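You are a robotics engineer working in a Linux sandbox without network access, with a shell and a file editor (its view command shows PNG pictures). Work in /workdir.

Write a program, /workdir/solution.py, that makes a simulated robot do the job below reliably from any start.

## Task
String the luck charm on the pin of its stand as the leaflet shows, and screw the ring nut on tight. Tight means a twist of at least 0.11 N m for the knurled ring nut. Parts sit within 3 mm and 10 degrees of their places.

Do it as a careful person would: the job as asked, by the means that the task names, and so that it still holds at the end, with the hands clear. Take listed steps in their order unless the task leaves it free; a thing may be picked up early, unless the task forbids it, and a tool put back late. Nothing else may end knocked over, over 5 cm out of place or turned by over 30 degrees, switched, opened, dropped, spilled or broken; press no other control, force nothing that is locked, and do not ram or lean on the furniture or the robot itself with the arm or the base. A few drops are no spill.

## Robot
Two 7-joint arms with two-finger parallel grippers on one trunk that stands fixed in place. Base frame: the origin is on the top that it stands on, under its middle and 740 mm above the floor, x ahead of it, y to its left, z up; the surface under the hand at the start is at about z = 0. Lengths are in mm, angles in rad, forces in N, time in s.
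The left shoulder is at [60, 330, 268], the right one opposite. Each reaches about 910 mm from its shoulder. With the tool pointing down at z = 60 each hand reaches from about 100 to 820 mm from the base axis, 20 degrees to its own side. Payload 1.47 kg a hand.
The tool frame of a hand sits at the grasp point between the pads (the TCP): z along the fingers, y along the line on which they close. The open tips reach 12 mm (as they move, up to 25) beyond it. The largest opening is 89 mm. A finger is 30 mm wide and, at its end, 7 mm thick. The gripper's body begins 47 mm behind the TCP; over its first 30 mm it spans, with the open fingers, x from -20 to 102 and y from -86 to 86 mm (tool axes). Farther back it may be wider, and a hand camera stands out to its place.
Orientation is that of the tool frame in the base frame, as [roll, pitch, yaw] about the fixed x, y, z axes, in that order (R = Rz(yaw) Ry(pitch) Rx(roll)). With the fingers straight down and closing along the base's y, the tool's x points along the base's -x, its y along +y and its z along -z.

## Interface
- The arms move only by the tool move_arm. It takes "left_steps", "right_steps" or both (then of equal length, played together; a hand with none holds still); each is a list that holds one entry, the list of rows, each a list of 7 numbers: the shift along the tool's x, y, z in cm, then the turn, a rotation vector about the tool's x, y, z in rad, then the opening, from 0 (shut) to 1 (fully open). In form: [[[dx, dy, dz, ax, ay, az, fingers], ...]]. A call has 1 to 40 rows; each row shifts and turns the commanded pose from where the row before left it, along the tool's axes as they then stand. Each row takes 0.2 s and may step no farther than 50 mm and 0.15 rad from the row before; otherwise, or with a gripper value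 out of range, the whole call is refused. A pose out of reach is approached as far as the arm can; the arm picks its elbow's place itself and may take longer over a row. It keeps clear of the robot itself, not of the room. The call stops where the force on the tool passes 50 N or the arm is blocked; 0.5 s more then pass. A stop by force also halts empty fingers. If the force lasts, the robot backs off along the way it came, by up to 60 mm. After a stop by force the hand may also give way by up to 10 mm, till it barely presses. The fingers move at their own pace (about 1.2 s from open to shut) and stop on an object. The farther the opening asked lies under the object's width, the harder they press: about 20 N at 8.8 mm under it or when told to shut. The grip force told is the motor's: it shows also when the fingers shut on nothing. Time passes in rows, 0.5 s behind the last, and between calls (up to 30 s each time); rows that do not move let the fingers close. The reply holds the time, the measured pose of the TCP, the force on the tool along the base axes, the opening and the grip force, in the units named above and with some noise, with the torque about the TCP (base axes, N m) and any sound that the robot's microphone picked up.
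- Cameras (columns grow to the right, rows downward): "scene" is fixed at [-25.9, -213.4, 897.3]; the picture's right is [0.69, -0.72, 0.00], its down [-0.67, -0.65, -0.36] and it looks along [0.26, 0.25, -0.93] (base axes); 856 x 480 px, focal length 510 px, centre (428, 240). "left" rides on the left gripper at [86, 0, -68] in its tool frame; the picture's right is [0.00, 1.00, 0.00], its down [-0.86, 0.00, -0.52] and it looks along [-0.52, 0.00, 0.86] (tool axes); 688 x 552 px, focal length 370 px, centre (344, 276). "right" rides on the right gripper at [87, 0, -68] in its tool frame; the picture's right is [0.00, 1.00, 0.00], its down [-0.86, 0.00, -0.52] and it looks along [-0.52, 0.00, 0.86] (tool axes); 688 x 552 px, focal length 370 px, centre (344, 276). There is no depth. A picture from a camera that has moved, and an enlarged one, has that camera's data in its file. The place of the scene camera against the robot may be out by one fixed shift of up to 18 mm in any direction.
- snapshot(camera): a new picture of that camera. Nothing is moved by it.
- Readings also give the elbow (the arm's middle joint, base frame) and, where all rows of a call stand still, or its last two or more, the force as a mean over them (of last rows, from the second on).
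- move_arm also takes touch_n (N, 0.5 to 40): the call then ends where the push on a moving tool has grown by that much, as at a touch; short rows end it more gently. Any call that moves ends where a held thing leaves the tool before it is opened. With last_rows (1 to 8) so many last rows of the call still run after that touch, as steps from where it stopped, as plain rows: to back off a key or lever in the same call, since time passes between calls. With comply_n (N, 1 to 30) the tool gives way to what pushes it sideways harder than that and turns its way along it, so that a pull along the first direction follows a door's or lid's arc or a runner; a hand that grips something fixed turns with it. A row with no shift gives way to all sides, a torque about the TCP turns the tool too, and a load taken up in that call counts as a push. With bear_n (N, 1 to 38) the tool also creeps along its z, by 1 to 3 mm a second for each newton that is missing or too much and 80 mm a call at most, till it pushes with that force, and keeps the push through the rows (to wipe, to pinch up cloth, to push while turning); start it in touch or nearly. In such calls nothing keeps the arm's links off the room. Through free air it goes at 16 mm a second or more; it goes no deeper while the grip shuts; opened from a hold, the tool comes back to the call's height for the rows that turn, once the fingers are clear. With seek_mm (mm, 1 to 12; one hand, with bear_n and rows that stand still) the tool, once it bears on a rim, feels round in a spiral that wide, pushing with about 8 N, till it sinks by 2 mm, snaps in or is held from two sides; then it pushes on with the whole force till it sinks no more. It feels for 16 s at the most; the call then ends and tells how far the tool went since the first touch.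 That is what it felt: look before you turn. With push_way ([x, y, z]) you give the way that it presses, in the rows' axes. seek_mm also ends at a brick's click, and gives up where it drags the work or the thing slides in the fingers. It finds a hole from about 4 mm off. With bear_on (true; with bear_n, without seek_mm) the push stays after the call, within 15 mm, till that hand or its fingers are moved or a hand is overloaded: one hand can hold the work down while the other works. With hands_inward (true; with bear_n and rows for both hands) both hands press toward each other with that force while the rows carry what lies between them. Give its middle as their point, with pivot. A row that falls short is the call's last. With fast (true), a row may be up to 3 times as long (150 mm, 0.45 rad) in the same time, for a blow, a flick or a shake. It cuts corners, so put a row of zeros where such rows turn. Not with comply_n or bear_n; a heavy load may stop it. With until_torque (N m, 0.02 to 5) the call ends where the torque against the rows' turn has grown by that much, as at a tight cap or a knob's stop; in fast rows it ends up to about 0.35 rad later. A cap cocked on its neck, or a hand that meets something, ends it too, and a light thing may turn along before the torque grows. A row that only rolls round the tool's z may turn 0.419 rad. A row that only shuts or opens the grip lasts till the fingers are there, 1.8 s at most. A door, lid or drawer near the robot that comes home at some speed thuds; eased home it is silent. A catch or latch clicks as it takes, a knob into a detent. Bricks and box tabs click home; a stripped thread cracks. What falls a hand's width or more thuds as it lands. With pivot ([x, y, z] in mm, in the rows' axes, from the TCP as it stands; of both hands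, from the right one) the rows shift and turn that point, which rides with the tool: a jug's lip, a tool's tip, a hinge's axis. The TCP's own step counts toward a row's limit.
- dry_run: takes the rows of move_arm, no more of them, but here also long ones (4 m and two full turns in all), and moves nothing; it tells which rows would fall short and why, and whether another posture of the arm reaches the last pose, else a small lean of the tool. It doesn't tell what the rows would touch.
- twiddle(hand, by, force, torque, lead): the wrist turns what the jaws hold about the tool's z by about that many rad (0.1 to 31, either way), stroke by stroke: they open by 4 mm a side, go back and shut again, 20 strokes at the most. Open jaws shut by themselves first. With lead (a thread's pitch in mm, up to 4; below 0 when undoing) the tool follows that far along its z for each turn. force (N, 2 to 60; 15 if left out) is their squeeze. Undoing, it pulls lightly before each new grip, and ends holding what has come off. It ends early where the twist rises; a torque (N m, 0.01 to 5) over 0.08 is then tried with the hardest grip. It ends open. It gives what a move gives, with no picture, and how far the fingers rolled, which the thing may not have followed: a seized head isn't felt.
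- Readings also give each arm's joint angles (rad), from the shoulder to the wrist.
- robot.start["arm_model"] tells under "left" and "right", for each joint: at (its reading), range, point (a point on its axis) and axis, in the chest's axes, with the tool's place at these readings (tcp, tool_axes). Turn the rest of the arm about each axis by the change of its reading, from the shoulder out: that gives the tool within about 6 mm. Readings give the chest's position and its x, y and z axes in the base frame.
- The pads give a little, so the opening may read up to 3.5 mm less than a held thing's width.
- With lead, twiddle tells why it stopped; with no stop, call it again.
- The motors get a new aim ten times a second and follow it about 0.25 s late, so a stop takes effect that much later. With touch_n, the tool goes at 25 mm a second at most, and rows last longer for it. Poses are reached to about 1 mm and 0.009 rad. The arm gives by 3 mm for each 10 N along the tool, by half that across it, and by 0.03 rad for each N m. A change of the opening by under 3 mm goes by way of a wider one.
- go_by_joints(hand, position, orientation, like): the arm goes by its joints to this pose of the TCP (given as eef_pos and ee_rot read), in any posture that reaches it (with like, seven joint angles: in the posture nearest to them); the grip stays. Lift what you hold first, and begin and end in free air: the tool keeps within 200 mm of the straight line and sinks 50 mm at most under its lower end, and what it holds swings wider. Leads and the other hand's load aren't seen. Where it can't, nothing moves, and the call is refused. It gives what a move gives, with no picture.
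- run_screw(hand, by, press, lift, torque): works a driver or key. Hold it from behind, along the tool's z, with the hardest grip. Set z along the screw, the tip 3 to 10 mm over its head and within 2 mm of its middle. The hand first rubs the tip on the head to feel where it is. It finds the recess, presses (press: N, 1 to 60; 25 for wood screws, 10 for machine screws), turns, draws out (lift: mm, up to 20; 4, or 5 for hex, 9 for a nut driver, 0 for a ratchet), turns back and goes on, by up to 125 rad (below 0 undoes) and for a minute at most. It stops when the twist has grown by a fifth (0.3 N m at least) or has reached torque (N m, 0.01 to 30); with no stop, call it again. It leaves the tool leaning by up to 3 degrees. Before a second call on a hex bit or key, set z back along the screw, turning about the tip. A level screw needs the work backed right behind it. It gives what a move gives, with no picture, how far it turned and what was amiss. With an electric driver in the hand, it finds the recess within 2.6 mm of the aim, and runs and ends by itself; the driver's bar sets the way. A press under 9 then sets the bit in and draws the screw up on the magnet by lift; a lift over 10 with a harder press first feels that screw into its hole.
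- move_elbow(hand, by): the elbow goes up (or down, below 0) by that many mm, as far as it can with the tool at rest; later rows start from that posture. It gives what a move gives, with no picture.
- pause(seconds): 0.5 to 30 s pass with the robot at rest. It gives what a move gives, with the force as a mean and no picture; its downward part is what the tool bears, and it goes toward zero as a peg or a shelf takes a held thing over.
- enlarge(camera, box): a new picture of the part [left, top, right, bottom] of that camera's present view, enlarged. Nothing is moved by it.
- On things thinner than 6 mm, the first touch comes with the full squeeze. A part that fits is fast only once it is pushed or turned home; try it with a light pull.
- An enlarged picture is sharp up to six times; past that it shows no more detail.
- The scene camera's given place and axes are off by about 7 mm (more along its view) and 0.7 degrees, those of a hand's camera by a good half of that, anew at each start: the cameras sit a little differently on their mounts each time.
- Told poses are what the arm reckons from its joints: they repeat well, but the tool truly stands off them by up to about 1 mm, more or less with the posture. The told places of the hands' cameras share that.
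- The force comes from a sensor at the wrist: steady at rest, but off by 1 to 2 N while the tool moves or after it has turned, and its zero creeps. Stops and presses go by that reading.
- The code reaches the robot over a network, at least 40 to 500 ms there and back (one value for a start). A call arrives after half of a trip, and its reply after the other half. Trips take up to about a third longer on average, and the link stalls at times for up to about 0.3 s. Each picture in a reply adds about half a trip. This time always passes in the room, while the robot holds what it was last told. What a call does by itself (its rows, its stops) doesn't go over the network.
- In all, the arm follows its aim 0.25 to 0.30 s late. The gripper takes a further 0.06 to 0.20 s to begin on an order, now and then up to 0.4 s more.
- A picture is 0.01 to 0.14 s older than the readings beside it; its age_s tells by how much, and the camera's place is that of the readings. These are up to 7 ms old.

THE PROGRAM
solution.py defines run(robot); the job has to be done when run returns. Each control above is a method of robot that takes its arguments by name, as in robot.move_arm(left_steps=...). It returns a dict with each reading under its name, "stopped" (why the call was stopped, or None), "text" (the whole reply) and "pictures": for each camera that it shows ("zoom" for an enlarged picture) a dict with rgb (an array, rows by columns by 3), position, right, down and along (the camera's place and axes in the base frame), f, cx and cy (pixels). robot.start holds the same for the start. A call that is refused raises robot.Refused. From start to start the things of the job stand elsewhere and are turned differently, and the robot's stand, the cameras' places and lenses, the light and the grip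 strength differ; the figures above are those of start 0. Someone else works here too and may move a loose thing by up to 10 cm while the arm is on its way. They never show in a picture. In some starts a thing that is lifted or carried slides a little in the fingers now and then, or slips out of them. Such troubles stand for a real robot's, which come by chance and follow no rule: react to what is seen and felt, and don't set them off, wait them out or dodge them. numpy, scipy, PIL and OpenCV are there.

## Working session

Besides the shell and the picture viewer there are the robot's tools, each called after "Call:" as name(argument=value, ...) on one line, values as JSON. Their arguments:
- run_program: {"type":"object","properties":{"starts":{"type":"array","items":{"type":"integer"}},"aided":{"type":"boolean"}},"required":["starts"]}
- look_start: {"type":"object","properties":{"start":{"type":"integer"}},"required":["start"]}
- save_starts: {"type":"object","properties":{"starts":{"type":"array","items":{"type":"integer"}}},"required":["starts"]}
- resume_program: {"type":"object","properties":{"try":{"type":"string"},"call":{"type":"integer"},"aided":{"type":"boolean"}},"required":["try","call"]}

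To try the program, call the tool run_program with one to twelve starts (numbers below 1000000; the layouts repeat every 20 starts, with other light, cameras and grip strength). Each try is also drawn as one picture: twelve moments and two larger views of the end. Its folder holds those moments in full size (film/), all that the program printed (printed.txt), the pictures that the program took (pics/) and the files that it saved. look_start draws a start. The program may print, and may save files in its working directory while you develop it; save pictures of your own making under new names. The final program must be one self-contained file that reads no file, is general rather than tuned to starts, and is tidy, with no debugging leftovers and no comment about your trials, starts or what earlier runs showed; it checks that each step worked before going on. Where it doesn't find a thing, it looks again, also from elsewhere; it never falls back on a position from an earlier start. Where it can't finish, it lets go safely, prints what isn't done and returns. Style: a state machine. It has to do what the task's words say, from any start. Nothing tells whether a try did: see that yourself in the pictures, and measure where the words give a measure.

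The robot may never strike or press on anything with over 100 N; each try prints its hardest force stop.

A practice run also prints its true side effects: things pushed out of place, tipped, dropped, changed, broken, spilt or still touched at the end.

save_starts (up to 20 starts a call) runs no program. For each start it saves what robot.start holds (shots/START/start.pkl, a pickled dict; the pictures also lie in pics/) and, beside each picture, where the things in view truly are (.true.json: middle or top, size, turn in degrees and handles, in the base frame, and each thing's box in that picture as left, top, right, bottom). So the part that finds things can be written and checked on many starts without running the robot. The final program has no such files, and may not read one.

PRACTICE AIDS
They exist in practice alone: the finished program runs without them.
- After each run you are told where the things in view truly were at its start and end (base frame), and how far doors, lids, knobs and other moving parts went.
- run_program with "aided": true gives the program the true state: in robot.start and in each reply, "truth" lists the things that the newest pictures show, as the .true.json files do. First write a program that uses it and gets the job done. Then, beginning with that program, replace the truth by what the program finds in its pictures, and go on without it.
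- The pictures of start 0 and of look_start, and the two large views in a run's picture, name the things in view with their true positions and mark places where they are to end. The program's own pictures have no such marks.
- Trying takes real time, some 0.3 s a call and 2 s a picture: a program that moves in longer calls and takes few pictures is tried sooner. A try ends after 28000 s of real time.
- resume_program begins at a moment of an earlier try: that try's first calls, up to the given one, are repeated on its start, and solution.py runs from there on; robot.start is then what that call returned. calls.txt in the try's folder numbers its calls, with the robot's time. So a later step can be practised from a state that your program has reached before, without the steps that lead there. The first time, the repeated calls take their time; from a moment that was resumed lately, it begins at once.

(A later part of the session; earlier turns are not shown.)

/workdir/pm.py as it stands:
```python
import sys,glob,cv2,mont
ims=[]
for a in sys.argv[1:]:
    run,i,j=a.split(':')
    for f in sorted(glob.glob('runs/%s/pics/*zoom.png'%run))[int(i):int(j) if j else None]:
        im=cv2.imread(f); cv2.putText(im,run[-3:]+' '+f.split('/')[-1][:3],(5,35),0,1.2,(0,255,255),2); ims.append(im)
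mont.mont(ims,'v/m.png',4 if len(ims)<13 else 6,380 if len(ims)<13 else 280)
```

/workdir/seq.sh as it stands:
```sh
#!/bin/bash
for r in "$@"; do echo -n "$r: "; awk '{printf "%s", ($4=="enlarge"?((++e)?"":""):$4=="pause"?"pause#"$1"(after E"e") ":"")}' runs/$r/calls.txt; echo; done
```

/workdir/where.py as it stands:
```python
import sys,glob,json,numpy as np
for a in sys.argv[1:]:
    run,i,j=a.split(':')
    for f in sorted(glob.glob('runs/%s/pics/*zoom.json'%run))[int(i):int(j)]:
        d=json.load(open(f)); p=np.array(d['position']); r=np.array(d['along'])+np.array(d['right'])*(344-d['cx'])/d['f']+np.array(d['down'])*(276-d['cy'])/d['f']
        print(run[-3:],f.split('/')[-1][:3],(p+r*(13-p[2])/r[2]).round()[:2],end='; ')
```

View /workdir/runs/046_start405/film.png

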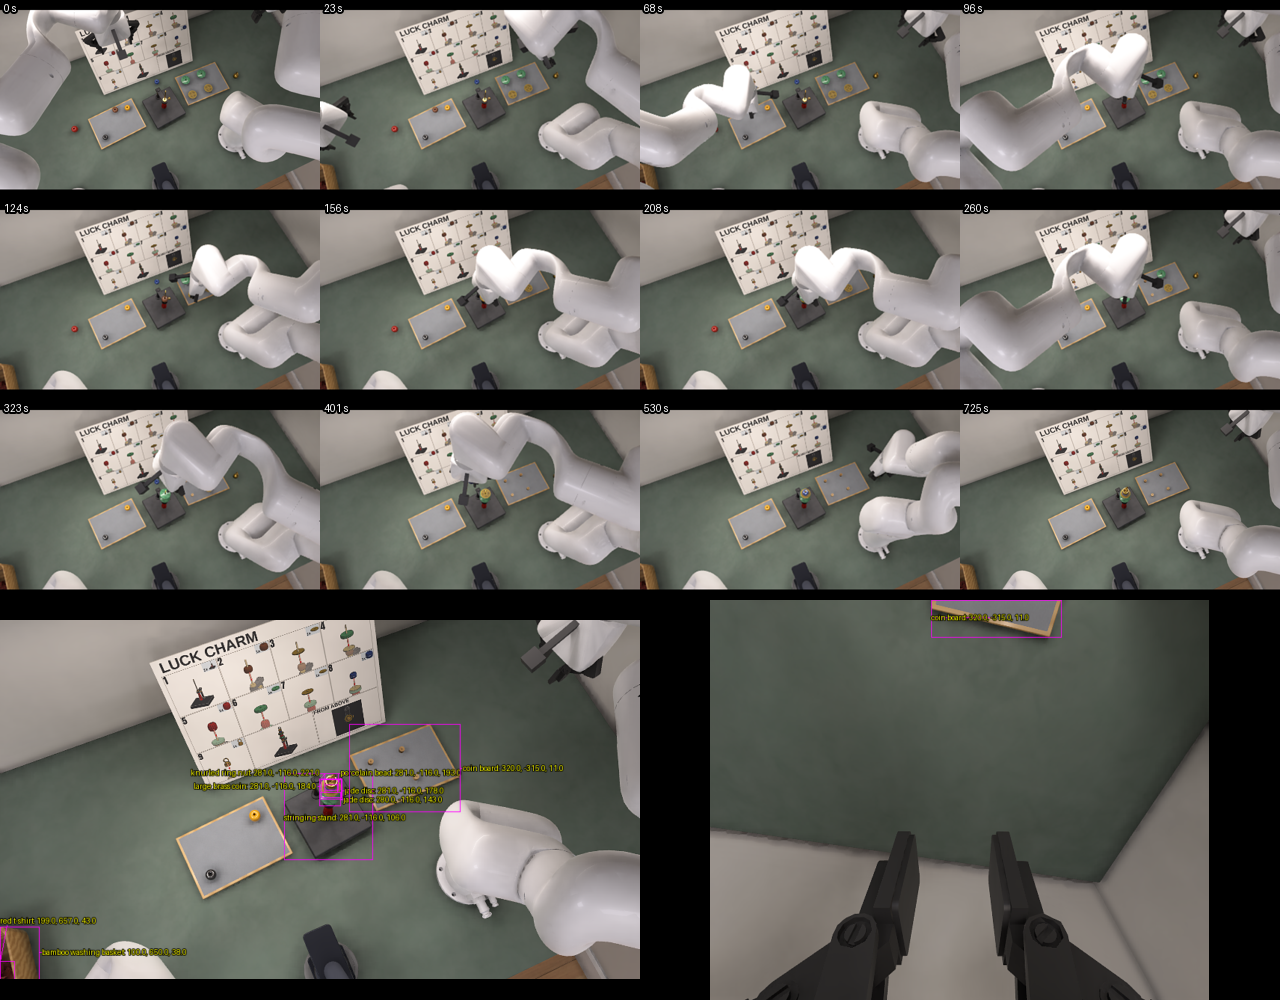

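Call:
run_program(starts=[408,409,410,411,412,413,414,415])

```text
start 408: the program ran to its end; ended at 641 s after 363 calls; force stops 0; side effects: none; picture: runs/047_start408/film.png
truly, at the start (base frame, mm): stringing stand middle [336.0, -79.0, 106.0], turned 89.0 degrees; rosewood bead middle [152.0, -187.0, 9.0], turned 93.0 degrees; large brass coin middle [291.0, -201.0, 19.0], turned -88.0 degrees; jade disc middle [361.0, -199.0, 23.0], turned -88.0 degrees; lacquer bead middle [399.0, 270.0, 13.0], turned -165.0 degrees; jade disc middle [363.0, -274.0, 23.0], turned -88.0 degrees; large brass coin middle [293.0, -276.0, 19.0], turned -88.0 degrees; porcelain bead middle [210.0, -95.0, 9.0], turned -31.0 degrees; knurled ring nut middle [224.0, -238.0, 19.0], turned 1.0 degrees; luck charm leaflet middle [520.0, -56.0, 133.0], turned -89.0 degrees; amber bead middle [361.0, 70.0, 18.0], turned -82.0 degrees; coin board middle [328.0, -265.0, 11.0], turned -88.0 degrees; bead board middle [317.0, 130.0, 4.0], turned -82.0 degrees; onyx bead middle [273.0, 189.0, 17.0], turned -82.0 degrees
truly, at the end (base frame, mm): stringing stand middle [336.0, -79.0, 106.0], turned 89.0 degrees; jade disc middle [335.0, -79.0, 143.0], turned -67.0 degrees; lacquer bead middle [336.0, -79.0, 160.0], turned 169.0 degrees; jade disc middle [336.0, -79.0, 178.0], turned -67.0 degrees; large brass coin middle [336.0, -79.0, 184.0], turned -64.0 degrees; porcelain bead middle [335.0, -78.0, 193.0], turned -67.0 degrees; knurled ring nut middle [336.0, -79.0, 221.0], turned -10.0 degrees; red t-shirt middle [199.0, 707.0, 43.0], its own corners (two of the hem, then the upper outer ends) [[118.0, 719.0, 7.0], [207.0, 734.0, 6.0], [218.0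, 607.0, 6.0], [145.0, 783.0, 7.0]], the middle of its top edge [287.0, 647.0, 7.0], 16% lying open; bamboo washing basket middle [100.0, 700.0, 38.0], turned -90.0 degrees; coin board middle [328.0, -265.0, 11.0], turned -88.0 degrees; checked towel middle [-6.0, 700.0, 22.0], its own corners [[-98.0, 799.0, 31.0], [-98.0, 593.0, 34.0], [89.0, 606.0, 6.0], [100.0, 817.0, 6.0]], 36% lying open
The luck charm is strung, and the ring nut is tight.

start 409: the program ran to its end; ended at 917 s after 434 calls; force stops 0; side effects: none; picture: runs/047_start409/film.png
truly, at the start (base frame, mm): stringing stand middle [226.0, 188.0, 106.0], turned 101.0 degrees; rosewood bead middle [168.0, 457.0, 9.0], turned -132.0 degrees; large brass coin middle [235.0, 50.0, 19.0], turned -90.0 degrees; jade disc middle [305.0, 50.0, 23.0], turned -90.0 degrees; lacquer bead middle [339.0, 196.0, 13.0], turned 94.0 degrees; jade disc middle [305.0, -25.0, 23.0], turned -90.0 degrees; large brass coin middle [235.0, -25.0, 19.0], turned -90.0 degrees; porcelain bead middle [213.0, 395.0, 17.0], turned -62.0 degrees; knurled ring nut middle [359.0, -188.0, 19.0], turned -33.0 degrees; luck charm leaflet middle [477.0, 193.0, 133.0], turned -89.0 degrees; amber bead middle [317.0, 335.0, 18.0], turned -89.0 degrees; coin board middle [270.0, -15.0, 11.0], turned -90.0 degrees; bead board middle [281.0, 400.0, 4.0], turned -89.0 degrees; onyx bead middle [245.0, 464.0, 17.0], turned -89.0 degrees
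truly, at the end (base frame, mm): stringing stand middle [226.0, 188.0, 106.0], turned 101.0 degrees; jade disc middle [226.0, 188.0, 143.0], turned -75.0 degrees; jade disc middle [226.0, 188.0, 178.0], turned 163.0 degrees; large brass coin middle [226.0, 188.0, 184.0], turned 157.0 degrees; porcelain bead middle [226.0, 188.0, 193.0], turned -108.0 degrees; knurled ring nut middle [226.0, 188.0, 221.0], turned -111.0 degrees; onyx bead middle [245.0, 464.0, 17.0], turned -89.0 degrees; bead board middle [281.0, 400.0, 4.0], turned -89.0 degrees; amber bead middle [317.0, 335.0, 18.0], turned -89.0 degrees; coin board middle [269.0, -15.0, 11.0], turned -90.0 degrees; luck charm leaflet middle [477.0, 193.0, 133.0], turned -89.0 degrees
Setback with the ring nut in APPROACH: it is not where it was
The luck charm is strung, and the ring nut is tight.

start 410: the program ran to its end; ended at 839 s after 458 calls; force stops 0; side effects: none; picture: runs/047_start410/film.png
truly, at the start (base frame, mm): stringing stand middle [152.0, -15.0, 106.0], turned 18.0 degrees; rosewood bead middle [165.0, 300.0, 9.0], turned 19.0 degrees; large brass coin middle [185.0, -150.0, 19.0], turned -90.0 degrees; jade disc middle [255.0, -150.0, 23.0], turned -90.0 degrees; lacquer bead middle [207.0, 386.0, 13.0], turned 40.0 degrees; jade disc middle [255.0, -225.0, 23.0], turned -90.0 degrees; large brass coin middle [185.0, -225.0, 19.0], turned -90.0 degrees; porcelain bead middle [305.0, 320.0, 9.0], turned 79.0 degrees; knurled ring nut middle [139.0, -203.0, 19.0], turned 102.0 degrees; luck charm leaflet middle [415.0, -10.0, 133.0], turned -91.0 degrees; amber bead middle [255.0, 120.0, 18.0], turned -90.0 degrees; coin board middle [220.0, -215.0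, 11.0], turned -90.0 degrees; bead board middle [220.0, 185.0, 4.0], turned -90.0 degrees; onyx bead middle [185.0, 250.0, 17.0], turned -90.0 degrees
truly, at the end (base frame, mm): stringing stand middle [152.0, -15.0, 106.0], turned 18.0 degrees; rosewood bead middle [152.0, -15.0, 127.0], turned 13.0 degrees; jade disc middle [152.0, -15.0, 143.0], turned -85.0 degrees; lacquer bead middle [152.0, -15.0, 160.0], turned -31.0 degrees; jade disc middle [152.0, -15.0, 178.0], turned -71.0 degrees; large brass coin middle [151.0, -15.0, 184.0], turned -58.0 degrees; porcelain bead middle [152.0, -15.0, 193.0], turned 14.0 degrees; knurled ring nut middle [152.0, -15.0, 221.0], turned -33.0 degrees; red t-shirt middle [99.0, 757.0, 43.0], its own corners (two of the hem, then the upper outer ends) [[18.0, 769.0, 7.0], [107.0, 784.0, 6.0], [118.0, 657.0, 6.0], [45.0, 833.0, 7.0]], the middle of its top edge [187.0, 697.0, 7.0], 16% lying open; coin board middle [220.0, -215.0, 11.0], turned -90.0 degrees; onyx bead middle [185.0, 250.0, 17.0], turned -90.0 degrees
The luck charm is strung, and the ring nut is tight.

start 411: the program ran to its end; ended at 830 s after 440 calls; force stops 0; side effects: none; picture: runs/047_start411/film.png
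truly, at the start (base frame, mm): stringing stand middle [289.0, -67.0, 106.0], turned 173.0 degrees; rosewood bead middle [374.0, 268.0, 9.0], turned -87.0 degrees; large brass coin middle [335.0, -200.0, 19.0], turned -90.0 degrees; jade disc middle [405.0, -200.0, 23.0], turned -90.0 degrees; lacquer bead middle [435.0, 149.0, 21.0], turned -94.0 degrees; jade disc middle [405.0, -275.0, 23.0], turned -90.0 degrees; large brass coin middle [335.0, -275.0, 19.0], turned -90.0 degrees; porcelain bead middle [411.0, -89.0, 9.0], turned 173.0 degrees; knurled ring nut middle [320.0, -428.0, 19.0], turned 146.0 degrees; luck charm leaflet middle [564.0, -80.0, 133.0], turned -89.0 degrees; amber bead middle [405.0, 70.0, 18.0], turned -90.0 degrees; bead board middle [370.0, 135.0, 4.0], turned -90.0 degrees; onyx bead middle [335.0, 200.0, 17.0], turned -90.0 degrees; coin board middle [370.0, -265.0, 11.0], turned -90.0 degrees
truly, at the end (base frame, mm): stringing stand middle [289.0, -67.0, 106.0], turned 173.0 degrees; jade disc middle [290.0, -67.0, 143.0], turned -64.0 degrees; jade disc middle [289.0, -67.0, 178.0], turned -61.0 degrees; large brass coin middle [289.0, -66.0, 184.0], turned -60.0 degrees; porcelain bead middle [289.0, -67.0, 193.0], turned -179.0 degrees; knurled ring nut middle [289.0, -67.0, 221.0], turned 94.0 degrees; red t-shirt middle [249.0, 707.0, 43.0], its own corners (two of the hem, then the upper outer ends) [[168.0, 719.0, 7.0], [257.0, 734.0, 6.0], [268.0, 607.0, 6.0], [195.0, 783.0, 7.0]], the middle of its top edge [337.0, 647.0, 7.0], 16% lying open; bamboo washing basket middle [150.0, 700.0, 38.0], turned -90.0 degrees; coin board middle [370.0, -265.0, 11.0], turned -90.0 degrees; checked towel middle [44.0, 700.0,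 22.0], its own corners [[-48.0, 799.0, 31.0], [-48.0, 593.0, 34.0], [139.0, 606.0, 6.0], [150.0, 817.0, 6.0]], 36% lying open; onyx bead middle [335.0, 200.0, 17.0], turned -90.0 degrees
Setback with the rosewood bead in APPROACH: it is not where it was
Setback with the ring nut in FIND_PIN: the right arm was stopped (right hand): the held thing left the tool; the commanded pose is now the measured one
The luck charm is strung, and the ring nut is tight.

start 412: the program ran to its end; ended at 716 s after 395 calls; force stops 0; side effects: none; picture: runs/047_start412/film.png
truly, at the start (base frame, mm): stringing stand middle [296.0, -56.0, 106.0], turned -95.0 degrees; rosewood bead middle [266.0, 142.0, 9.0], turned -92.0 degrees; large brass coin middle [335.0, -200.0, 19.0], turned -90.0 degrees; jade disc middle [405.0, -200.0, 23.0], turned -90.0 degrees; lacquer bead middle [410.0, 274.0, 13.0], turned -74.0 degrees; jade disc middle [405.0, -275.0, 23.0], turned -90.0 degrees; large brass coin middle [335.0, -275.0, 19.0], turned -90.0 degrees; porcelain bead middle [258.0, 59.0, 9.0], turned -85.0 degrees; knurled ring nut middle [356.0, -397.0, 19.0], turned 20.0 degrees; luck charm leaflet middle [566.0, -48.0, 133.0], turned -87.0 degrees; coin board middle [370.0, -265.0, 11.0], turned -90.0 degrees; amber bead middle [405.0, 70.0, 18.0], turned -90.0 degrees; bead board middle [370.0, 135.0, 4.0], turned -90.0 degrees; onyx bead middle [335.0, 200.0, 17.0], turned -90.0 degrees
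truly, at the end (base frame, mm): stringing stand middle [296.0, -56.0, 106.0], turned -95.0 degrees; jade disc middle [296.0, -56.0, 143.0], turned -70.0 degrees; lacquer bead middle [296.0, -56.0, 160.0], turned -116.0 degrees; jade disc middle [295.0, -56.0, 178.0], turned -63.0 degrees; large brass coin middle [296.0, -56.0, 184.0], turned -62.0 degrees; porcelain bead middle [296.0, -57.0, 193.0], turned -105.0 degrees; knurled ring nut middle [296.0, -56.0, 221.0], turned 53.0 degrees; red t-shirt middle [249.0, 707.0, 43.0], its own corners (two of the hem, then the upper outer ends) [[168.0, 719.0, 7.0], [257.0, 734.0, 6.0], [268.0, 607.0, 6.0], [195.0, 783.0, 7.0]], the middle of its top edge [337.0, 647.0, 7.0], 16% lying open; bamboo washing basket middle [150.0, 700.0, 38.0], turned -90.0 degrees; coin board middle [371.0, -265.0, 11.0], turned -90.0 degrees; checked towel middle [44.0, 700.0, 22.0], its own corners [[-48.0, 799.0, 31.0], [-48.0, 593.0, 34.0], [139.0, 606.0, 6.0], [150.0, 817.0, 6.0]], 36% lying open; onyx bead middle [335.0, 200.0, 17.0], turned -90.0 degrees
Setback with the rosewood bead in APPROACH: it is not where it was
The luck charm is strung, and the ring nut is tight.

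start 413: the program ran to its end; ended at 766 s after 367 calls; force stops 0; side effects: none; picture: runs/047_start413/film.png
truly, at the start (base frame, mm): stringing stand middle [167.0, -71.0, 106.0], turned -85.0 degrees; rosewood bead middle [106.0, 62.0, 9.0], turned -131.0 degrees; large brass coin middle [185.0, -200.0, 19.0], turned -90.0 degrees; jade disc middle [255.0, -200.0, 23.0], turned -90.0 degrees; lacquer bead middle [222.0, 270.0, 13.0], turned -139.0 degrees; jade disc middle [255.0, -275.0, 23.0], turned -90.0 degrees; large brass coin middle [185.0, -275.0, 19.0], turned -90.0 degrees; porcelain bead middle [300.0, -86.0, 9.0], turned -90.0 degrees; knurled ring nut middle [292.0, -129.0, 19.0], turned -55.0 degrees; luck charm leaflet middle [426.0, -54.0, 133.0], turned -89.0 degrees; amber bead middle [256.0, 79.0, 18.0], turned -94.0 degrees; coin board middle [220.0, -265.0, 11.0], turned -90.0 degrees; bead board middle [225.0, 146.0, 4.0], turned -94.0 degrees
truly, at the end (base frame, mm): stringing stand middle [167.0, -71.0, 106.0], turned -85.0 degrees; jade disc middle [167.0, -71.0, 143.0], turned -42.0 degrees; lacquer bead middle [166.0, -71.0, 160.0], turned -124.0 degrees; jade disc middle [166.0, -71.0, 178.0], turned -46.0 degrees; large brass coin middle [167.0, -71.0, 184.0], turned -55.0 degrees; porcelain bead middle [167.0, -71.0, 193.0], turned -55.0 degrees; knurled ring nut middle [167.0, -71.0, 221.0], turned -97.0 degrees; red t-shirt middle [99.0, 707.0, 43.0], its own corners (two of the hem, then the upper outer ends) [[18.0, 719.0, 7.0], [107.0, 734.0, 6.0], [118.0, 607.0, 6.0], [45.0, 783.0, 7.0]], the middle of its top edge [187.0, 647.0, 7.0], 16% lying open; coin board middle [220.0,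 -265.0, 11.0], turned -90.0 degrees; bamboo washing basket middle [0.0, 700.0, 38.0], turned -90.0 degrees; onyx bead middle [194.0, 213.0, 17.0], turned -94.0 degrees
The luck charm is strung, and the ring nut is tight.

start 414: the program ran to its end; ended at 636 s after 367 calls; force stops 0; side effects: none; picture: runs/047_start414/film.png
truly, at the start (base frame, mm): stringing stand middle [172.0, -1.0, 106.0], turned -91.0 degrees; rosewood bead middle [126.0, 136.0, 9.0], turned 171.0 degrees; large brass coin middle [185.0, -150.0, 19.0], turned -90.0 degrees; jade disc middle [255.0, -150.0, 23.0], turned -90.0 degrees; lacquer bead middle [344.0, 273.0, 13.0], turned 102.0 degrees; jade disc middle [255.0, -225.0, 23.0], turned -90.0 degrees; large brass coin middle [185.0, -225.0, 19.0], turned -90.0 degrees; porcelain bead middle [237.0, 168.0, 17.0], turned 132.0 degrees; knurled ring nut middle [313.0, -258.0, 19.0], turned 126.0 degrees; luck charm leaflet middle [418.0, -4.0, 133.0], turned -87.0 degrees; coin board middle [220.0, -215.0, 11.0], turned -90.0 degrees; amber bead middle [255.0, 120.0, 18.0], turned -90.0 degrees; bead board middle [220.0, 185.0, 4.0], turned -90.0 degrees
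truly, at the end (base frame, mm): stringing stand middle [172.0, -1.0, 106.0], turned -91.0 degrees; jade disc middle [171.0, -1.0, 143.0], turned -19.0 degrees; lacquer bead middle [172.0, -1.0, 160.0], turned 40.0 degrees; jade disc middle [172.0, -1.0, 178.0], turned -47.0 degrees; large brass coin middle [172.0, -1.0, 184.0], turned -75.0 degrees; porcelain bead middle [172.0, -1.0, 193.0], turned 62.0 degrees; knurled ring nut middle [172.0, -1.0, 221.0], turned 149.0 degrees; red t-shirt middle [99.0, 757.0, 43.0], its own corners (two of the hem, then the upper outer ends) [[18.0, 769.0, 7.0], [107.0, 784.0, 6.0], [118.0, 657.0, 6.0], [45.0, 833.0, 7.0]], the middle of its top edge [187.0, 697.0, 7.0], 16% lying open; onyx bead middle [185.0, 250.0, 17.0], turned -90.0 degrees
The luck charm is strung, and the ring nut is tight.

start 415: the program ran to its end; ended at 781 s after 400 calls; force stops 0; side effects: none; picture: runs/047_start415/film.png
truly, at the start (base frame, mm): stringing stand middle [293.0, -63.0, 106.0], turned -88.0 degrees; rosewood bead middle [206.0, 109.0, 9.0], turned 176.0 degrees; large brass coin middle [285.0, -200.0, 19.0], turned -90.0 degrees; jade disc middle [355.0, -200.0, 23.0], turned -90.0 degrees; lacquer bead middle [224.0, 187.0, 13.0], turned 67.0 degrees; jade disc middle [355.0, -275.0, 23.0], turned -90.0 degrees; large brass coin middle [285.0, -275.0, 19.0], turned -90.0 degrees; porcelain bead middle [364.0, 265.0, 9.0], turned -169.0 degrees; luck charm leaflet middle [518.0, -116.0, 133.0], turned -88.0 degrees; amber bead middle [355.0, 70.0, 18.0], turned -90.0 degrees; coin board middle [320.0, -265.0, 11.0], turned -90.0 degrees; bead board middle [320.0, 135.0, 4.0], turned -90.0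 degrees; onyx bead middle [285.0, 200.0, 17.0], turned -90.0 degrees
truly, at the end (base frame, mm): stringing stand middle [293.0, -63.0, 106.0], turned -88.0 degrees; jade disc middle [293.0, -62.0, 143.0], turned -51.0 degrees; jade disc middle [292.0, -62.0, 178.0], turned -62.0 degrees; large brass coin middle [293.0, -62.0, 184.0], turned -45.0 degrees; porcelain bead middle [293.0, -62.0, 193.0], turned -134.0 degrees; knurled ring nut middle [293.0, -63.0, 221.0], turned -47.0 degrees; red t-shirt middle [199.0, 707.0, 43.0], its own corners (two of the hem, then the upper outer ends) [[118.0, 719.0, 7.0], [207.0, 734.0, 6.0], [218.0, 607.0, 6.0], [145.0, 783.0, 7.0]], the middle of its top edge [287.0, 647.0, 7.0], 16% lying open; bamboo washing basket middle [100.0, 700.0, 38.0], turned -90.0 degrees; coin board middle [320.0, -265.0, 11.0], turned -90.0 degrees; onyx bead middle [285.0, 200.0, 17.0], turned -90.0 degrees; checked towel middle [-6.0, 700.0, 22.0], its own corners [[-98.0, 799.0, 31.0], [-98.0, 593.0, 34.0], [89.0, 606.0, 6.0], [100.0, 817.0, 6.0]], 36% lying open
Setback with the porcelain bead in PICK: the fingers have shut to 12 mm
The luck charm is strung, and the ring nut is tight.
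```

```bash
cd /workdir && ./seq.sh 047_start415 047_start410; n=$(./seq.sh 047_start415 | sed 's/.*after E\([0-9]*\).*/\1/'); python3 where.py 047_start415:$((n-2)):$((n+4)); python3 pm.py 047_start415:$((n-2)):$((n+4)); echo; awk '{print $4}' runs/047_start410/calls.txt | sort | uniq -c
```

```text
047_start415: pause#283(after E44) 
047_start410: 
415 313 [364. 264.]; 415 316 [362. 263.]; 415 360 [373. 361.]; 415 363 [372. 359.]; 415 370 [362. 375.]; 415 380 [202.  64.]; 
    116 dry_run
     67 enlarge
     46 go_by_joints
    214 move_arm
     12 snapshot
      3 twiddle
```

View /workdir/v/m.png

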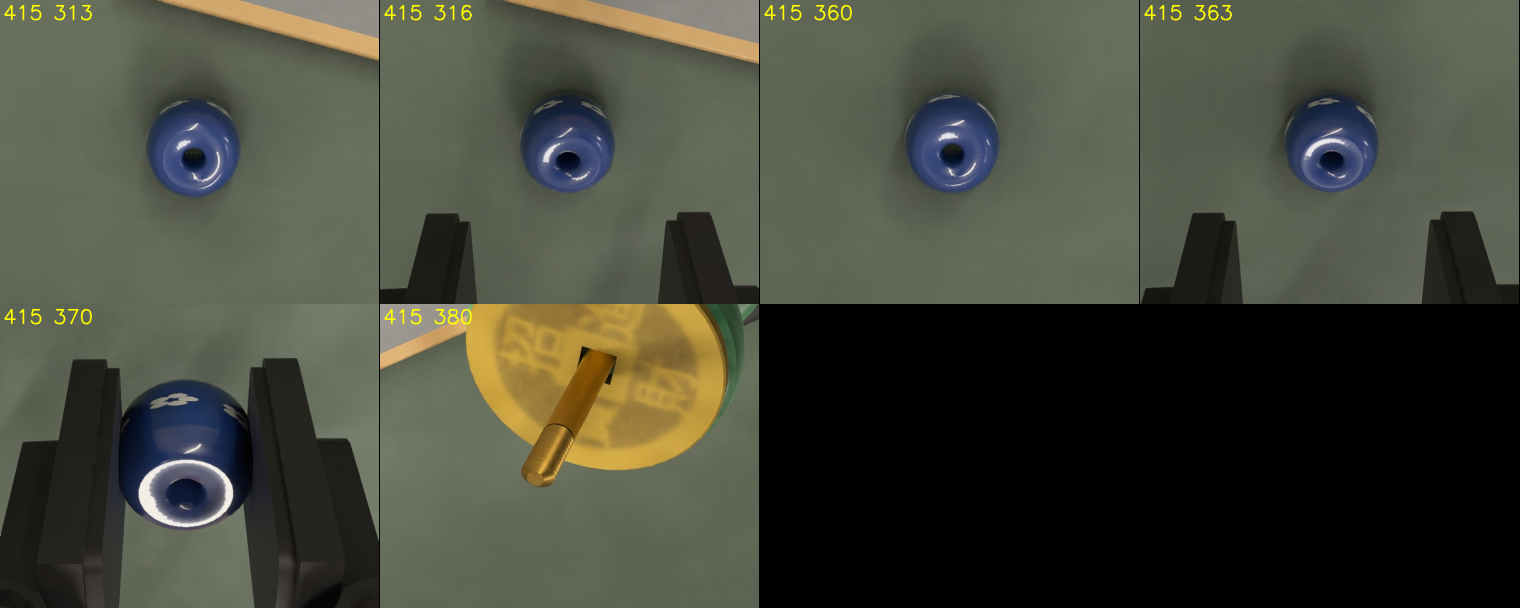

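Call:
run_program(starts=[416,417,418,419,420,81230,250507,777713])

```text
start 416: the program ran to its end; ended at 659 s after 377 calls; force stops 0; side effects: none; picture: runs/048_start416/film.png
truly, at the start (base frame, mm): stringing stand middle [173.0, 79.0, 106.0], turned -81.0 degrees; rosewood bead middle [335.0, 365.0, 9.0], turned -141.0 degrees; large brass coin middle [185.0, -50.0, 19.0], turned -90.0 degrees; jade disc middle [255.0, -50.0, 23.0], turned -90.0 degrees; lacquer bead middle [284.0, 420.0, 13.0], turned -96.0 degrees; jade disc middle [255.0, -125.0, 23.0], turned -90.0 degrees; large brass coin middle [185.0, -125.0, 19.0], turned -90.0 degrees; porcelain bead middle [250.0, 336.0, 17.0], turned -18.0 degrees; knurled ring nut middle [180.0, -175.0, 27.0], turned 111.0 degrees; luck charm leaflet middle [430.0, 85.0, 133.0], turned -90.0 degrees; amber bead middle [255.0, 220.0, 18.0], turned -90.0 degrees; bead board middle [220.0, 285.0, 4.0], turned -90.0 degrees; onyx bead middle [185.0, 350.0, 17.0], turned -90.0 degrees; coin board middle [220.0, -115.0, 11.0], turned -90.0 degrees; braiding stand leaflet middle [431.0, -155.0, 813.0], turned -90.0 degrees
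truly, at the end (base frame, mm): stringing stand middle [173.0, 79.0, 106.0], turned -81.0 degrees; rosewood bead middle [173.0, 80.0, 127.0], turned 128.0 degrees; lacquer bead middle [173.0, 79.0, 160.0], turned 179.0 degrees; jade disc middle [173.0, 80.0, 178.0], turned -48.0 degrees; large brass coin middle [173.0, 80.0, 184.0], turned -64.0 degrees; porcelain bead middle [173.0, 80.0, 193.0], turned -67.0 degrees; knurled ring nut middle [173.0, 79.0, 221.0], turned 65.0 degrees; onyx bead middle [185.0, 350.0, 17.0], turned -90.0 degrees; bead board middle [220.0, 285.0, 4.0], turned -90.0 degrees; amber bead middle [255.0, 220.0, 18.0], turned -90.0 degrees; coin board middle [220.0, -115.0, 11.0], turned -90.0 degrees
The luck charm is strung, and the ring nut is tight.

start 417: the program ran to its end; ended at 654 s after 352 calls; force stops 0; side effects: none; picture: runs/048_start417/film.png
truly, at the start (base frame, mm): stringing stand middle [309.0, 46.0, 106.0], turned -179.0 degrees; rosewood bead middle [256.0, -98.0, 9.0], turned -55.0 degrees; large brass coin middle [335.0, -100.0, 19.0], turned -90.0 degrees; jade disc middle [405.0, -100.0, 23.0], turned -90.0 degrees; lacquer bead middle [501.0, 320.0, 13.0], turned 164.0 degrees; jade disc middle [405.0, -175.0, 23.0], turned -90.0 degrees; large brass coin middle [335.0, -175.0, 19.0], turned -90.0 degrees; porcelain bead middle [251.0, 197.0, 9.0], turned -175.0 degrees; knurled ring nut middle [420.0, 31.0, 19.0], turned 87.0 degrees; amber bead middle [385.0, 194.0, 18.0], turned -89.0 degrees; bead board middle [349.0, 259.0, 4.0], turned -89.0 degrees; onyx bead middle [313.0, 323.0, 17.0], turned -89.0 degrees; coin board middle [370.0, -165.0, 11.0], turned -90.0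 degrees; luck charm leaflet middle [574.0, 7.0, 133.0], turned -91.0 degrees
truly, at the end (base frame, mm): stringing stand middle [309.0, 46.0, 106.0], turned -179.0 degrees; jade disc middle [309.0, 46.0, 143.0], turned -76.0 degrees; lacquer bead middle [309.0, 46.0, 160.0], turned 118.0 degrees; jade disc middle [310.0, 46.0, 178.0], turned -67.0 degrees; large brass coin middle [309.0, 46.0, 184.0], turned -51.0 degrees; porcelain bead middle [310.0, 46.0, 193.0], turned 147.0 degrees; knurled ring nut middle [309.0, 46.0, 221.0], turned 60.0 degrees; onyx bead middle [313.0, 323.0, 17.0], turned -89.0 degrees; bead board middle [349.0, 259.0, 4.0], turned -89.0 degrees; coin board middle [370.0, -165.0, 11.0], turned -90.0 degrees
The luck charm is strung, and the ring nut is tight.

start 418: the program ran to its end; ended at 713 s after 367 calls; force stops 0; side effects: none; picture: runs/048_start418/film.png
truly, at the start (base frame, mm): stringing stand middle [284.0, 85.0, 106.0], turned -109.0 degrees; large brass coin middle [235.0, -50.0, 19.0], turned -90.0 degrees; jade disc middle [305.0, -50.0, 23.0], turned -90.0 degrees; lacquer bead middle [351.0, 224.0, 13.0], turned 14.0 degrees; jade disc middle [305.0, -125.0, 23.0], turned -90.0 degrees; large brass coin middle [235.0, -125.0, 19.0], turned -90.0 degrees; porcelain bead middle [380.0, 387.0, 9.0], turned 29.0 degrees; knurled ring nut middle [307.0, -189.0, 27.0], turned 46.0 degrees; luck charm leaflet middle [480.0, 85.0, 133.0], turned -90.0 degrees; coin board middle [270.0, -115.0, 11.0], turned -90.0 degrees; amber bead middle [293.0, 249.0, 18.0], turned -88.0 degrees; bead board middle [256.0, 313.0, 4.0], turned -88.0 degrees; onyx bead middle [218.0, 376.0, 17.0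], turned -88.0 degrees
truly, at the end (base frame, mm): stringing stand middle [284.0, 85.0, 106.0], turned -109.0 degrees; rosewood bead middle [284.0, 85.0, 127.0], turned 34.0 degrees; large brass coin middle [284.0, 84.0, 137.0], turned -60.0 degrees; jade disc middle [284.0, 85.0, 143.0], turned -75.0 degrees; lacquer bead middle [284.0, 85.0, 160.0], turned 43.0 degrees; jade disc middle [284.0, 85.0, 178.0], turned -52.0 degrees; large brass coin middle [284.0, 85.0, 184.0], turned -60.0 degrees; porcelain bead middle [284.0, 85.0, 193.0], turned -25.0 degrees; knurled ring nut middle [284.0, 85.0, 221.0], turned 55.0 degrees; onyx bead middle [218.0, 376.0, 17.0], turned -88.0 degrees; bead board middle [256.0, 313.0, 4.0], turned -88.0 degrees; amber bead middle [293.0, 249.0, 18.0], turned -88.0 degrees; coin board middle [270.0, -115.0, 11.0], turned -90.0 degrees
The luck charm is strung, and the ring nut is tight.

start 419: the program ran to its end; ended at 778 s after 416 calls; force stops 0; side effects: none; picture: runs/048_start419/film.png
truly, at the start (base frame, mm): stringing stand middle [252.0, -13.0, 106.0], turned -12.0 degrees; rosewood bead middle [362.0, 286.0, 17.0], turned 17.0 degrees; large brass coin middle [335.0, -150.0, 19.0], turned -90.0 degrees; jade disc middle [405.0, -150.0, 23.0], turned -90.0 degrees; lacquer bead middle [375.0, 214.0, 21.0], turned 96.0 degrees; jade disc middle [405.0, -225.0, 23.0], turned -90.0 degrees; large brass coin middle [335.0, -225.0, 19.0], turned -90.0 degrees; porcelain bead middle [493.0, 263.0, 9.0], turned 90.0 degrees; knurled ring nut middle [456.0, -213.0, 19.0], turned -116.0 degrees; luck charm leaflet middle [580.0, -15.0, 133.0], turned -90.0 degrees; amber bead middle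 [408.0, 150.0, 18.0], turned -85.0 degrees; coin board middle [370.0, -215.0, 11.0], turned -90.0 degrees; bead board middle [367.0, 212.0, 4.0], turned -85.0 degrees; onyx bead middle [326.0, 273.0, 17.0], turned -85.0 degrees
truly, at the end (base frame, mm): stringing stand middle [252.0, -13.0, 106.0], turned -12.0 degrees; jade disc middle [252.0, -14.0, 143.0], turned -64.0 degrees; jade disc middle [252.0, -13.0, 178.0], turned -38.0 degrees; large brass coin middle [252.0, -13.0, 184.0], turned -57.0 degrees; porcelain bead middle [252.0, -14.0, 193.0], turned 47.0 degrees; knurled ring nut middle [252.0, -13.0, 221.0], turned -151.0 degrees; bamboo washing basket middle [150.0, 750.0, 38.0], turned -90.0 degrees; onyx bead middle [326.0, 273.0, 17.0], turned -85.0 degrees; coin board middle [370.0, -215.0, 11.0], turned -90.0 degrees; bead board middle [367.0, 212.0, 4.0], turned -85.0 degrees
Setback with the jade disc in FIND_PIN: the right arm was stopped (right hand): the held thing left the tool; the commanded pose is now the measured one
The luck charm is strung, and the ring nut is tight.

start 420: the program ran to its end; ended at 698 s after 355 calls; force stops 0; side effects: none; picture: runs/048_start420/film.png
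truly, at the start (base frame, mm): stringing stand middle [245.0, -15.0, 106.0], turned 168.0 degrees; rosewood bead middle [367.0, 256.0, 9.0], turned -83.0 degrees; large brass coin middle [235.0, -150.0, 19.0], turned -90.0 degrees; jade disc middle [305.0, -150.0, 23.0], turned -90.0 degrees; lacquer bead middle [285.0, 221.0, 21.0], turned 12.0 degrees; jade disc middle [305.0, -225.0, 23.0], turned -90.0 degrees; large brass coin middle [235.0, -225.0, 19.0], turned -90.0 degrees; porcelain bead middle [173.0, 255.0, 9.0], turned 151.0 degrees; knurled ring nut middle [351.0, -90.0, 19.0], turned 176.0 degrees; luck charm leaflet middle [477.0, -54.0, 133.0], turned -90.0 degrees; coin board middle [270.0, -215.0, 11.0], turned -90.0 degrees; amber bead middle [308.0, 149.0, 18.0], turned -92.0 degrees; bead board middle [275.0, 215.0, 4.0], turned -92.0 degrees; onyx bead middle [243.0, 281.0, 17.0], turned -92.0 degrees
truly, at the end (base frame, mm): stringing stand middle [245.0, -15.0, 106.0], turned 168.0 degrees; rosewood bead middle [245.0, -15.0, 127.0], turned -126.0 degrees; jade disc middle [245.0, -15.0, 143.0], turned -51.0 degrees; lacquer bead middle [244.0, -15.0, 160.0], turned -41.0 degrees; jade disc middle [245.0, -14.0, 178.0], turned -42.0 degrees; large brass coin middle [245.0, -15.0, 184.0], turned -57.0 degrees; porcelain bead middle [245.0, -14.0, 193.0], turned 130.0 degrees; knurled ring nut middle [245.0, -15.0, 221.0], turned 114.0 degrees; onyx bead middle [243.0, 281.0, 17.0], turned -92.0 degrees; coin board middle [270.0, -215.0, 11.0], turned -90.0 degrees; bamboo washing basket middle [50.0, 750.0, 38.0], turned -90.0 degrees; bead board middle [275.0, 215.0, 4.0], turned -92.0 degrees
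The luck charm is strung, and the ring nut is tight.

start 81230: the program ran to its end; ended at 923 s after 453 calls; force stops 0; side effects: none; picture: runs/048_start81230/film.png
truly, at the start (base frame, mm): stringing stand middle [152.0, -15.0, 106.0], turned 18.0 degrees; rosewood bead middle [165.0, 300.0, 9.0], turned 19.0 degrees; large brass coin middle [185.0, -150.0, 19.0], turned -90.0 degrees; jade disc middle [255.0, -150.0, 23.0], turned -90.0 degrees; lacquer bead middle [207.0, 386.0, 13.0], turned 40.0 degrees; jade disc middle [255.0, -225.0, 23.0], turned -90.0 degrees; large brass coin middle [185.0, -225.0, 19.0], turned -90.0 degrees; porcelain bead middle [305.0, 320.0, 9.0], turned 79.0 degrees; knurled ring nut middle [139.0, -203.0, 19.0], turned 102.0 degrees; luck charm leaflet middle [415.0, -10.0, 133.0], turned -91.0 degrees; amber bead middle [255.0, 120.0, 18.0], turned -90.0 degrees; bead board middle [220.0, 185.0, 4.0], turned -90.0 degrees; coin board middle [220.0, -215.0, 11.0], turned -90.0 degrees; onyx bead middle [185.0, 250.0, 17.0], turned -90.0 degrees
truly, at the end (base frame, mm): stringing stand middle [152.0, -15.0, 106.0], turned 18.0 degrees; jade disc middle [152.0, -15.0, 143.0], turned -84.0 degrees; jade disc middle [153.0, -15.0, 178.0], turned -73.0 degrees; large brass coin middle [152.0, -15.0, 184.0], turned -59.0 degrees; porcelain bead middle [152.0, -15.0, 193.0], turned 128.0 degrees; knurled ring nut middle [152.0, -15.0, 221.0], turned 73.0 degrees; onyx bead middle [185.0, 250.0, 17.0], turned -90.0 degrees; coin board middle [220.0, -215.0, 11.0], turned -90.0 degrees
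Setback with the porcelain bead in APPROACH: it is not where it was
The luck charm is strung, and the ring nut is tight.

start 250507: the program ran to its end; ended at 734 s after 445 calls; force stops 0; side effects: none; picture: runs/048_start250507/film.png
truly, at the start (base frame, mm): stringing stand middle [189.0, -124.0, 106.0], turned -93.0 degrees; large brass coin middle [185.0, -250.0, 19.0], turned -90.0 degrees; jade disc middle [255.0, -250.0, 23.0], turned -90.0 degrees; lacquer bead middle [337.0, 164.0, 13.0], turned 123.0 degrees; jade disc middle [255.0, -325.0, 23.0], turned -90.0 degrees; large brass coin middle [185.0, -325.0, 19.0], turned -90.0 degrees; porcelain bead middle [317.0, 248.0, 9.0], turned -9.0 degrees; knurled ring nut middle [272.0, -403.0, 27.0], turned 141.0 degrees; luck charm leaflet middle [419.0, -108.0, 133.0], turned -91.0 degrees; amber bead middle [238.0, 34.0, 18.0], turned -90.0 degrees; bead board middle [203.0, 99.0, 4.0], turned -90.0 degrees
truly, at the end (base frame, mm): stringing stand middle [189.0, -124.0, 106.0], turned -93.0 degrees; rosewood bead middle [189.0, -124.0, 127.0], turned -89.0 degrees; jade disc middle [189.0, -124.0, 143.0], turned -48.0 degrees; lacquer bead middle [190.0, -124.0, 160.0], turned 161.0 degrees; jade disc middle [190.0, -124.0, 178.0], turned -43.0 degrees; large brass coin middle [189.0, -125.0, 184.0], turned -59.0 degrees; porcelain bead middle [189.0, -124.0, 193.0], turned 9.0 degrees; knurled ring nut middle [189.0, -124.0, 221.0], turned 73.0 degrees; red t-shirt middle [99.0, 657.0, 43.0], its own corners (two of the hem, then the upper outer ends) [[18.0, 669.0, 7.0], [107.0, 684.0, 6.0], [118.0, 557.0, 6.0], [45.0, 733.0, 7.0]], the middle of its top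 edge [187.0, 597.0, 7.0], 16% lying open; coin board middle [220.0, -315.0, 11.0], turned -90.0 degrees; bamboo washing basket middle [0.0, 650.0, 38.0], turned -90.0 degrees
Setback with the ring nut in FIND_PIN: the right arm was stopped in row 8 (right hand): the held thing left the tool; the commanded pose is now the measured one
The luck charm is strung, and the ring nut is tight.

start 777713: the program ran to its end; ended at 678 s after 365 calls; force stops 0; side effects: none; picture: runs/048_start777713/film.png
truly, at the start (base frame, mm): stringing stand middle [167.0, -71.0, 106.0], turned -85.0 degrees; rosewood bead middle [106.0, 62.0, 9.0], turned -131.0 degrees; large brass coin middle [185.0, -200.0, 19.0], turned -90.0 degrees; jade disc middle [255.0, -200.0, 23.0], turned -90.0 degrees; lacquer bead middle [222.0, 270.0, 13.0], turned -139.0 degrees; jade disc middle [255.0, -275.0, 23.0], turned -90.0 degrees; large brass coin middle [185.0, -275.0, 19.0], turned -90.0 degrees; porcelain bead middle [300.0, -86.0, 9.0], turned -90.0 degrees; knurled ring nut middle [292.0, -129.0, 19.0], turned -55.0 degrees; luck charm leaflet middle [426.0, -54.0, 133.0], turned -89.0 degrees; coin board middle [220.0, -265.0, 11.0], turned -90.0 degrees; amber bead middle [256.0, 79.0, 18.0], turned -94.0 degrees; bead board middle [225.0, 146.0, 4.0], turned -94.0 degrees
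truly, at the end (base frame, mm): stringing stand middle [167.0, -71.0, 106.0], turned -85.0 degrees; jade disc middle [166.0, -71.0, 143.0], turned -51.0 degrees; lacquer bead middle [167.0, -72.0, 160.0], turned 147.0 degrees; jade disc middle [167.0, -71.0, 178.0], turned -47.0 degrees; large brass coin middle [167.0, -71.0, 184.0], turned -63.0 degrees; porcelain bead middle [167.0, -71.0, 193.0], turned -66.0 degrees; knurled ring nut middle [167.0, -71.0, 221.0], turned -94.0 degrees; red t-shirt middle [99.0, 707.0, 43.0], its own corners (two of the hem, then the upper outer ends) [[18.0, 719.0, 7.0], [107.0, 734.0, 6.0], [118.0, 607.0, 6.0], [45.0, 783.0, 7.0]], the middle of its top edge [187.0, 647.0, 7.0], 16% lying open; coin board middle [220.0, -265.0, 11.0], turned -90.0 degrees; bamboo washing basket middle [0.0, 700.0, 38.0], turned -90.0 degrees; onyx bead middle [194.0, 213.0, 17.0], turned -94.0 degrees
The luck charm is strung, and the ring nut is tight.
```

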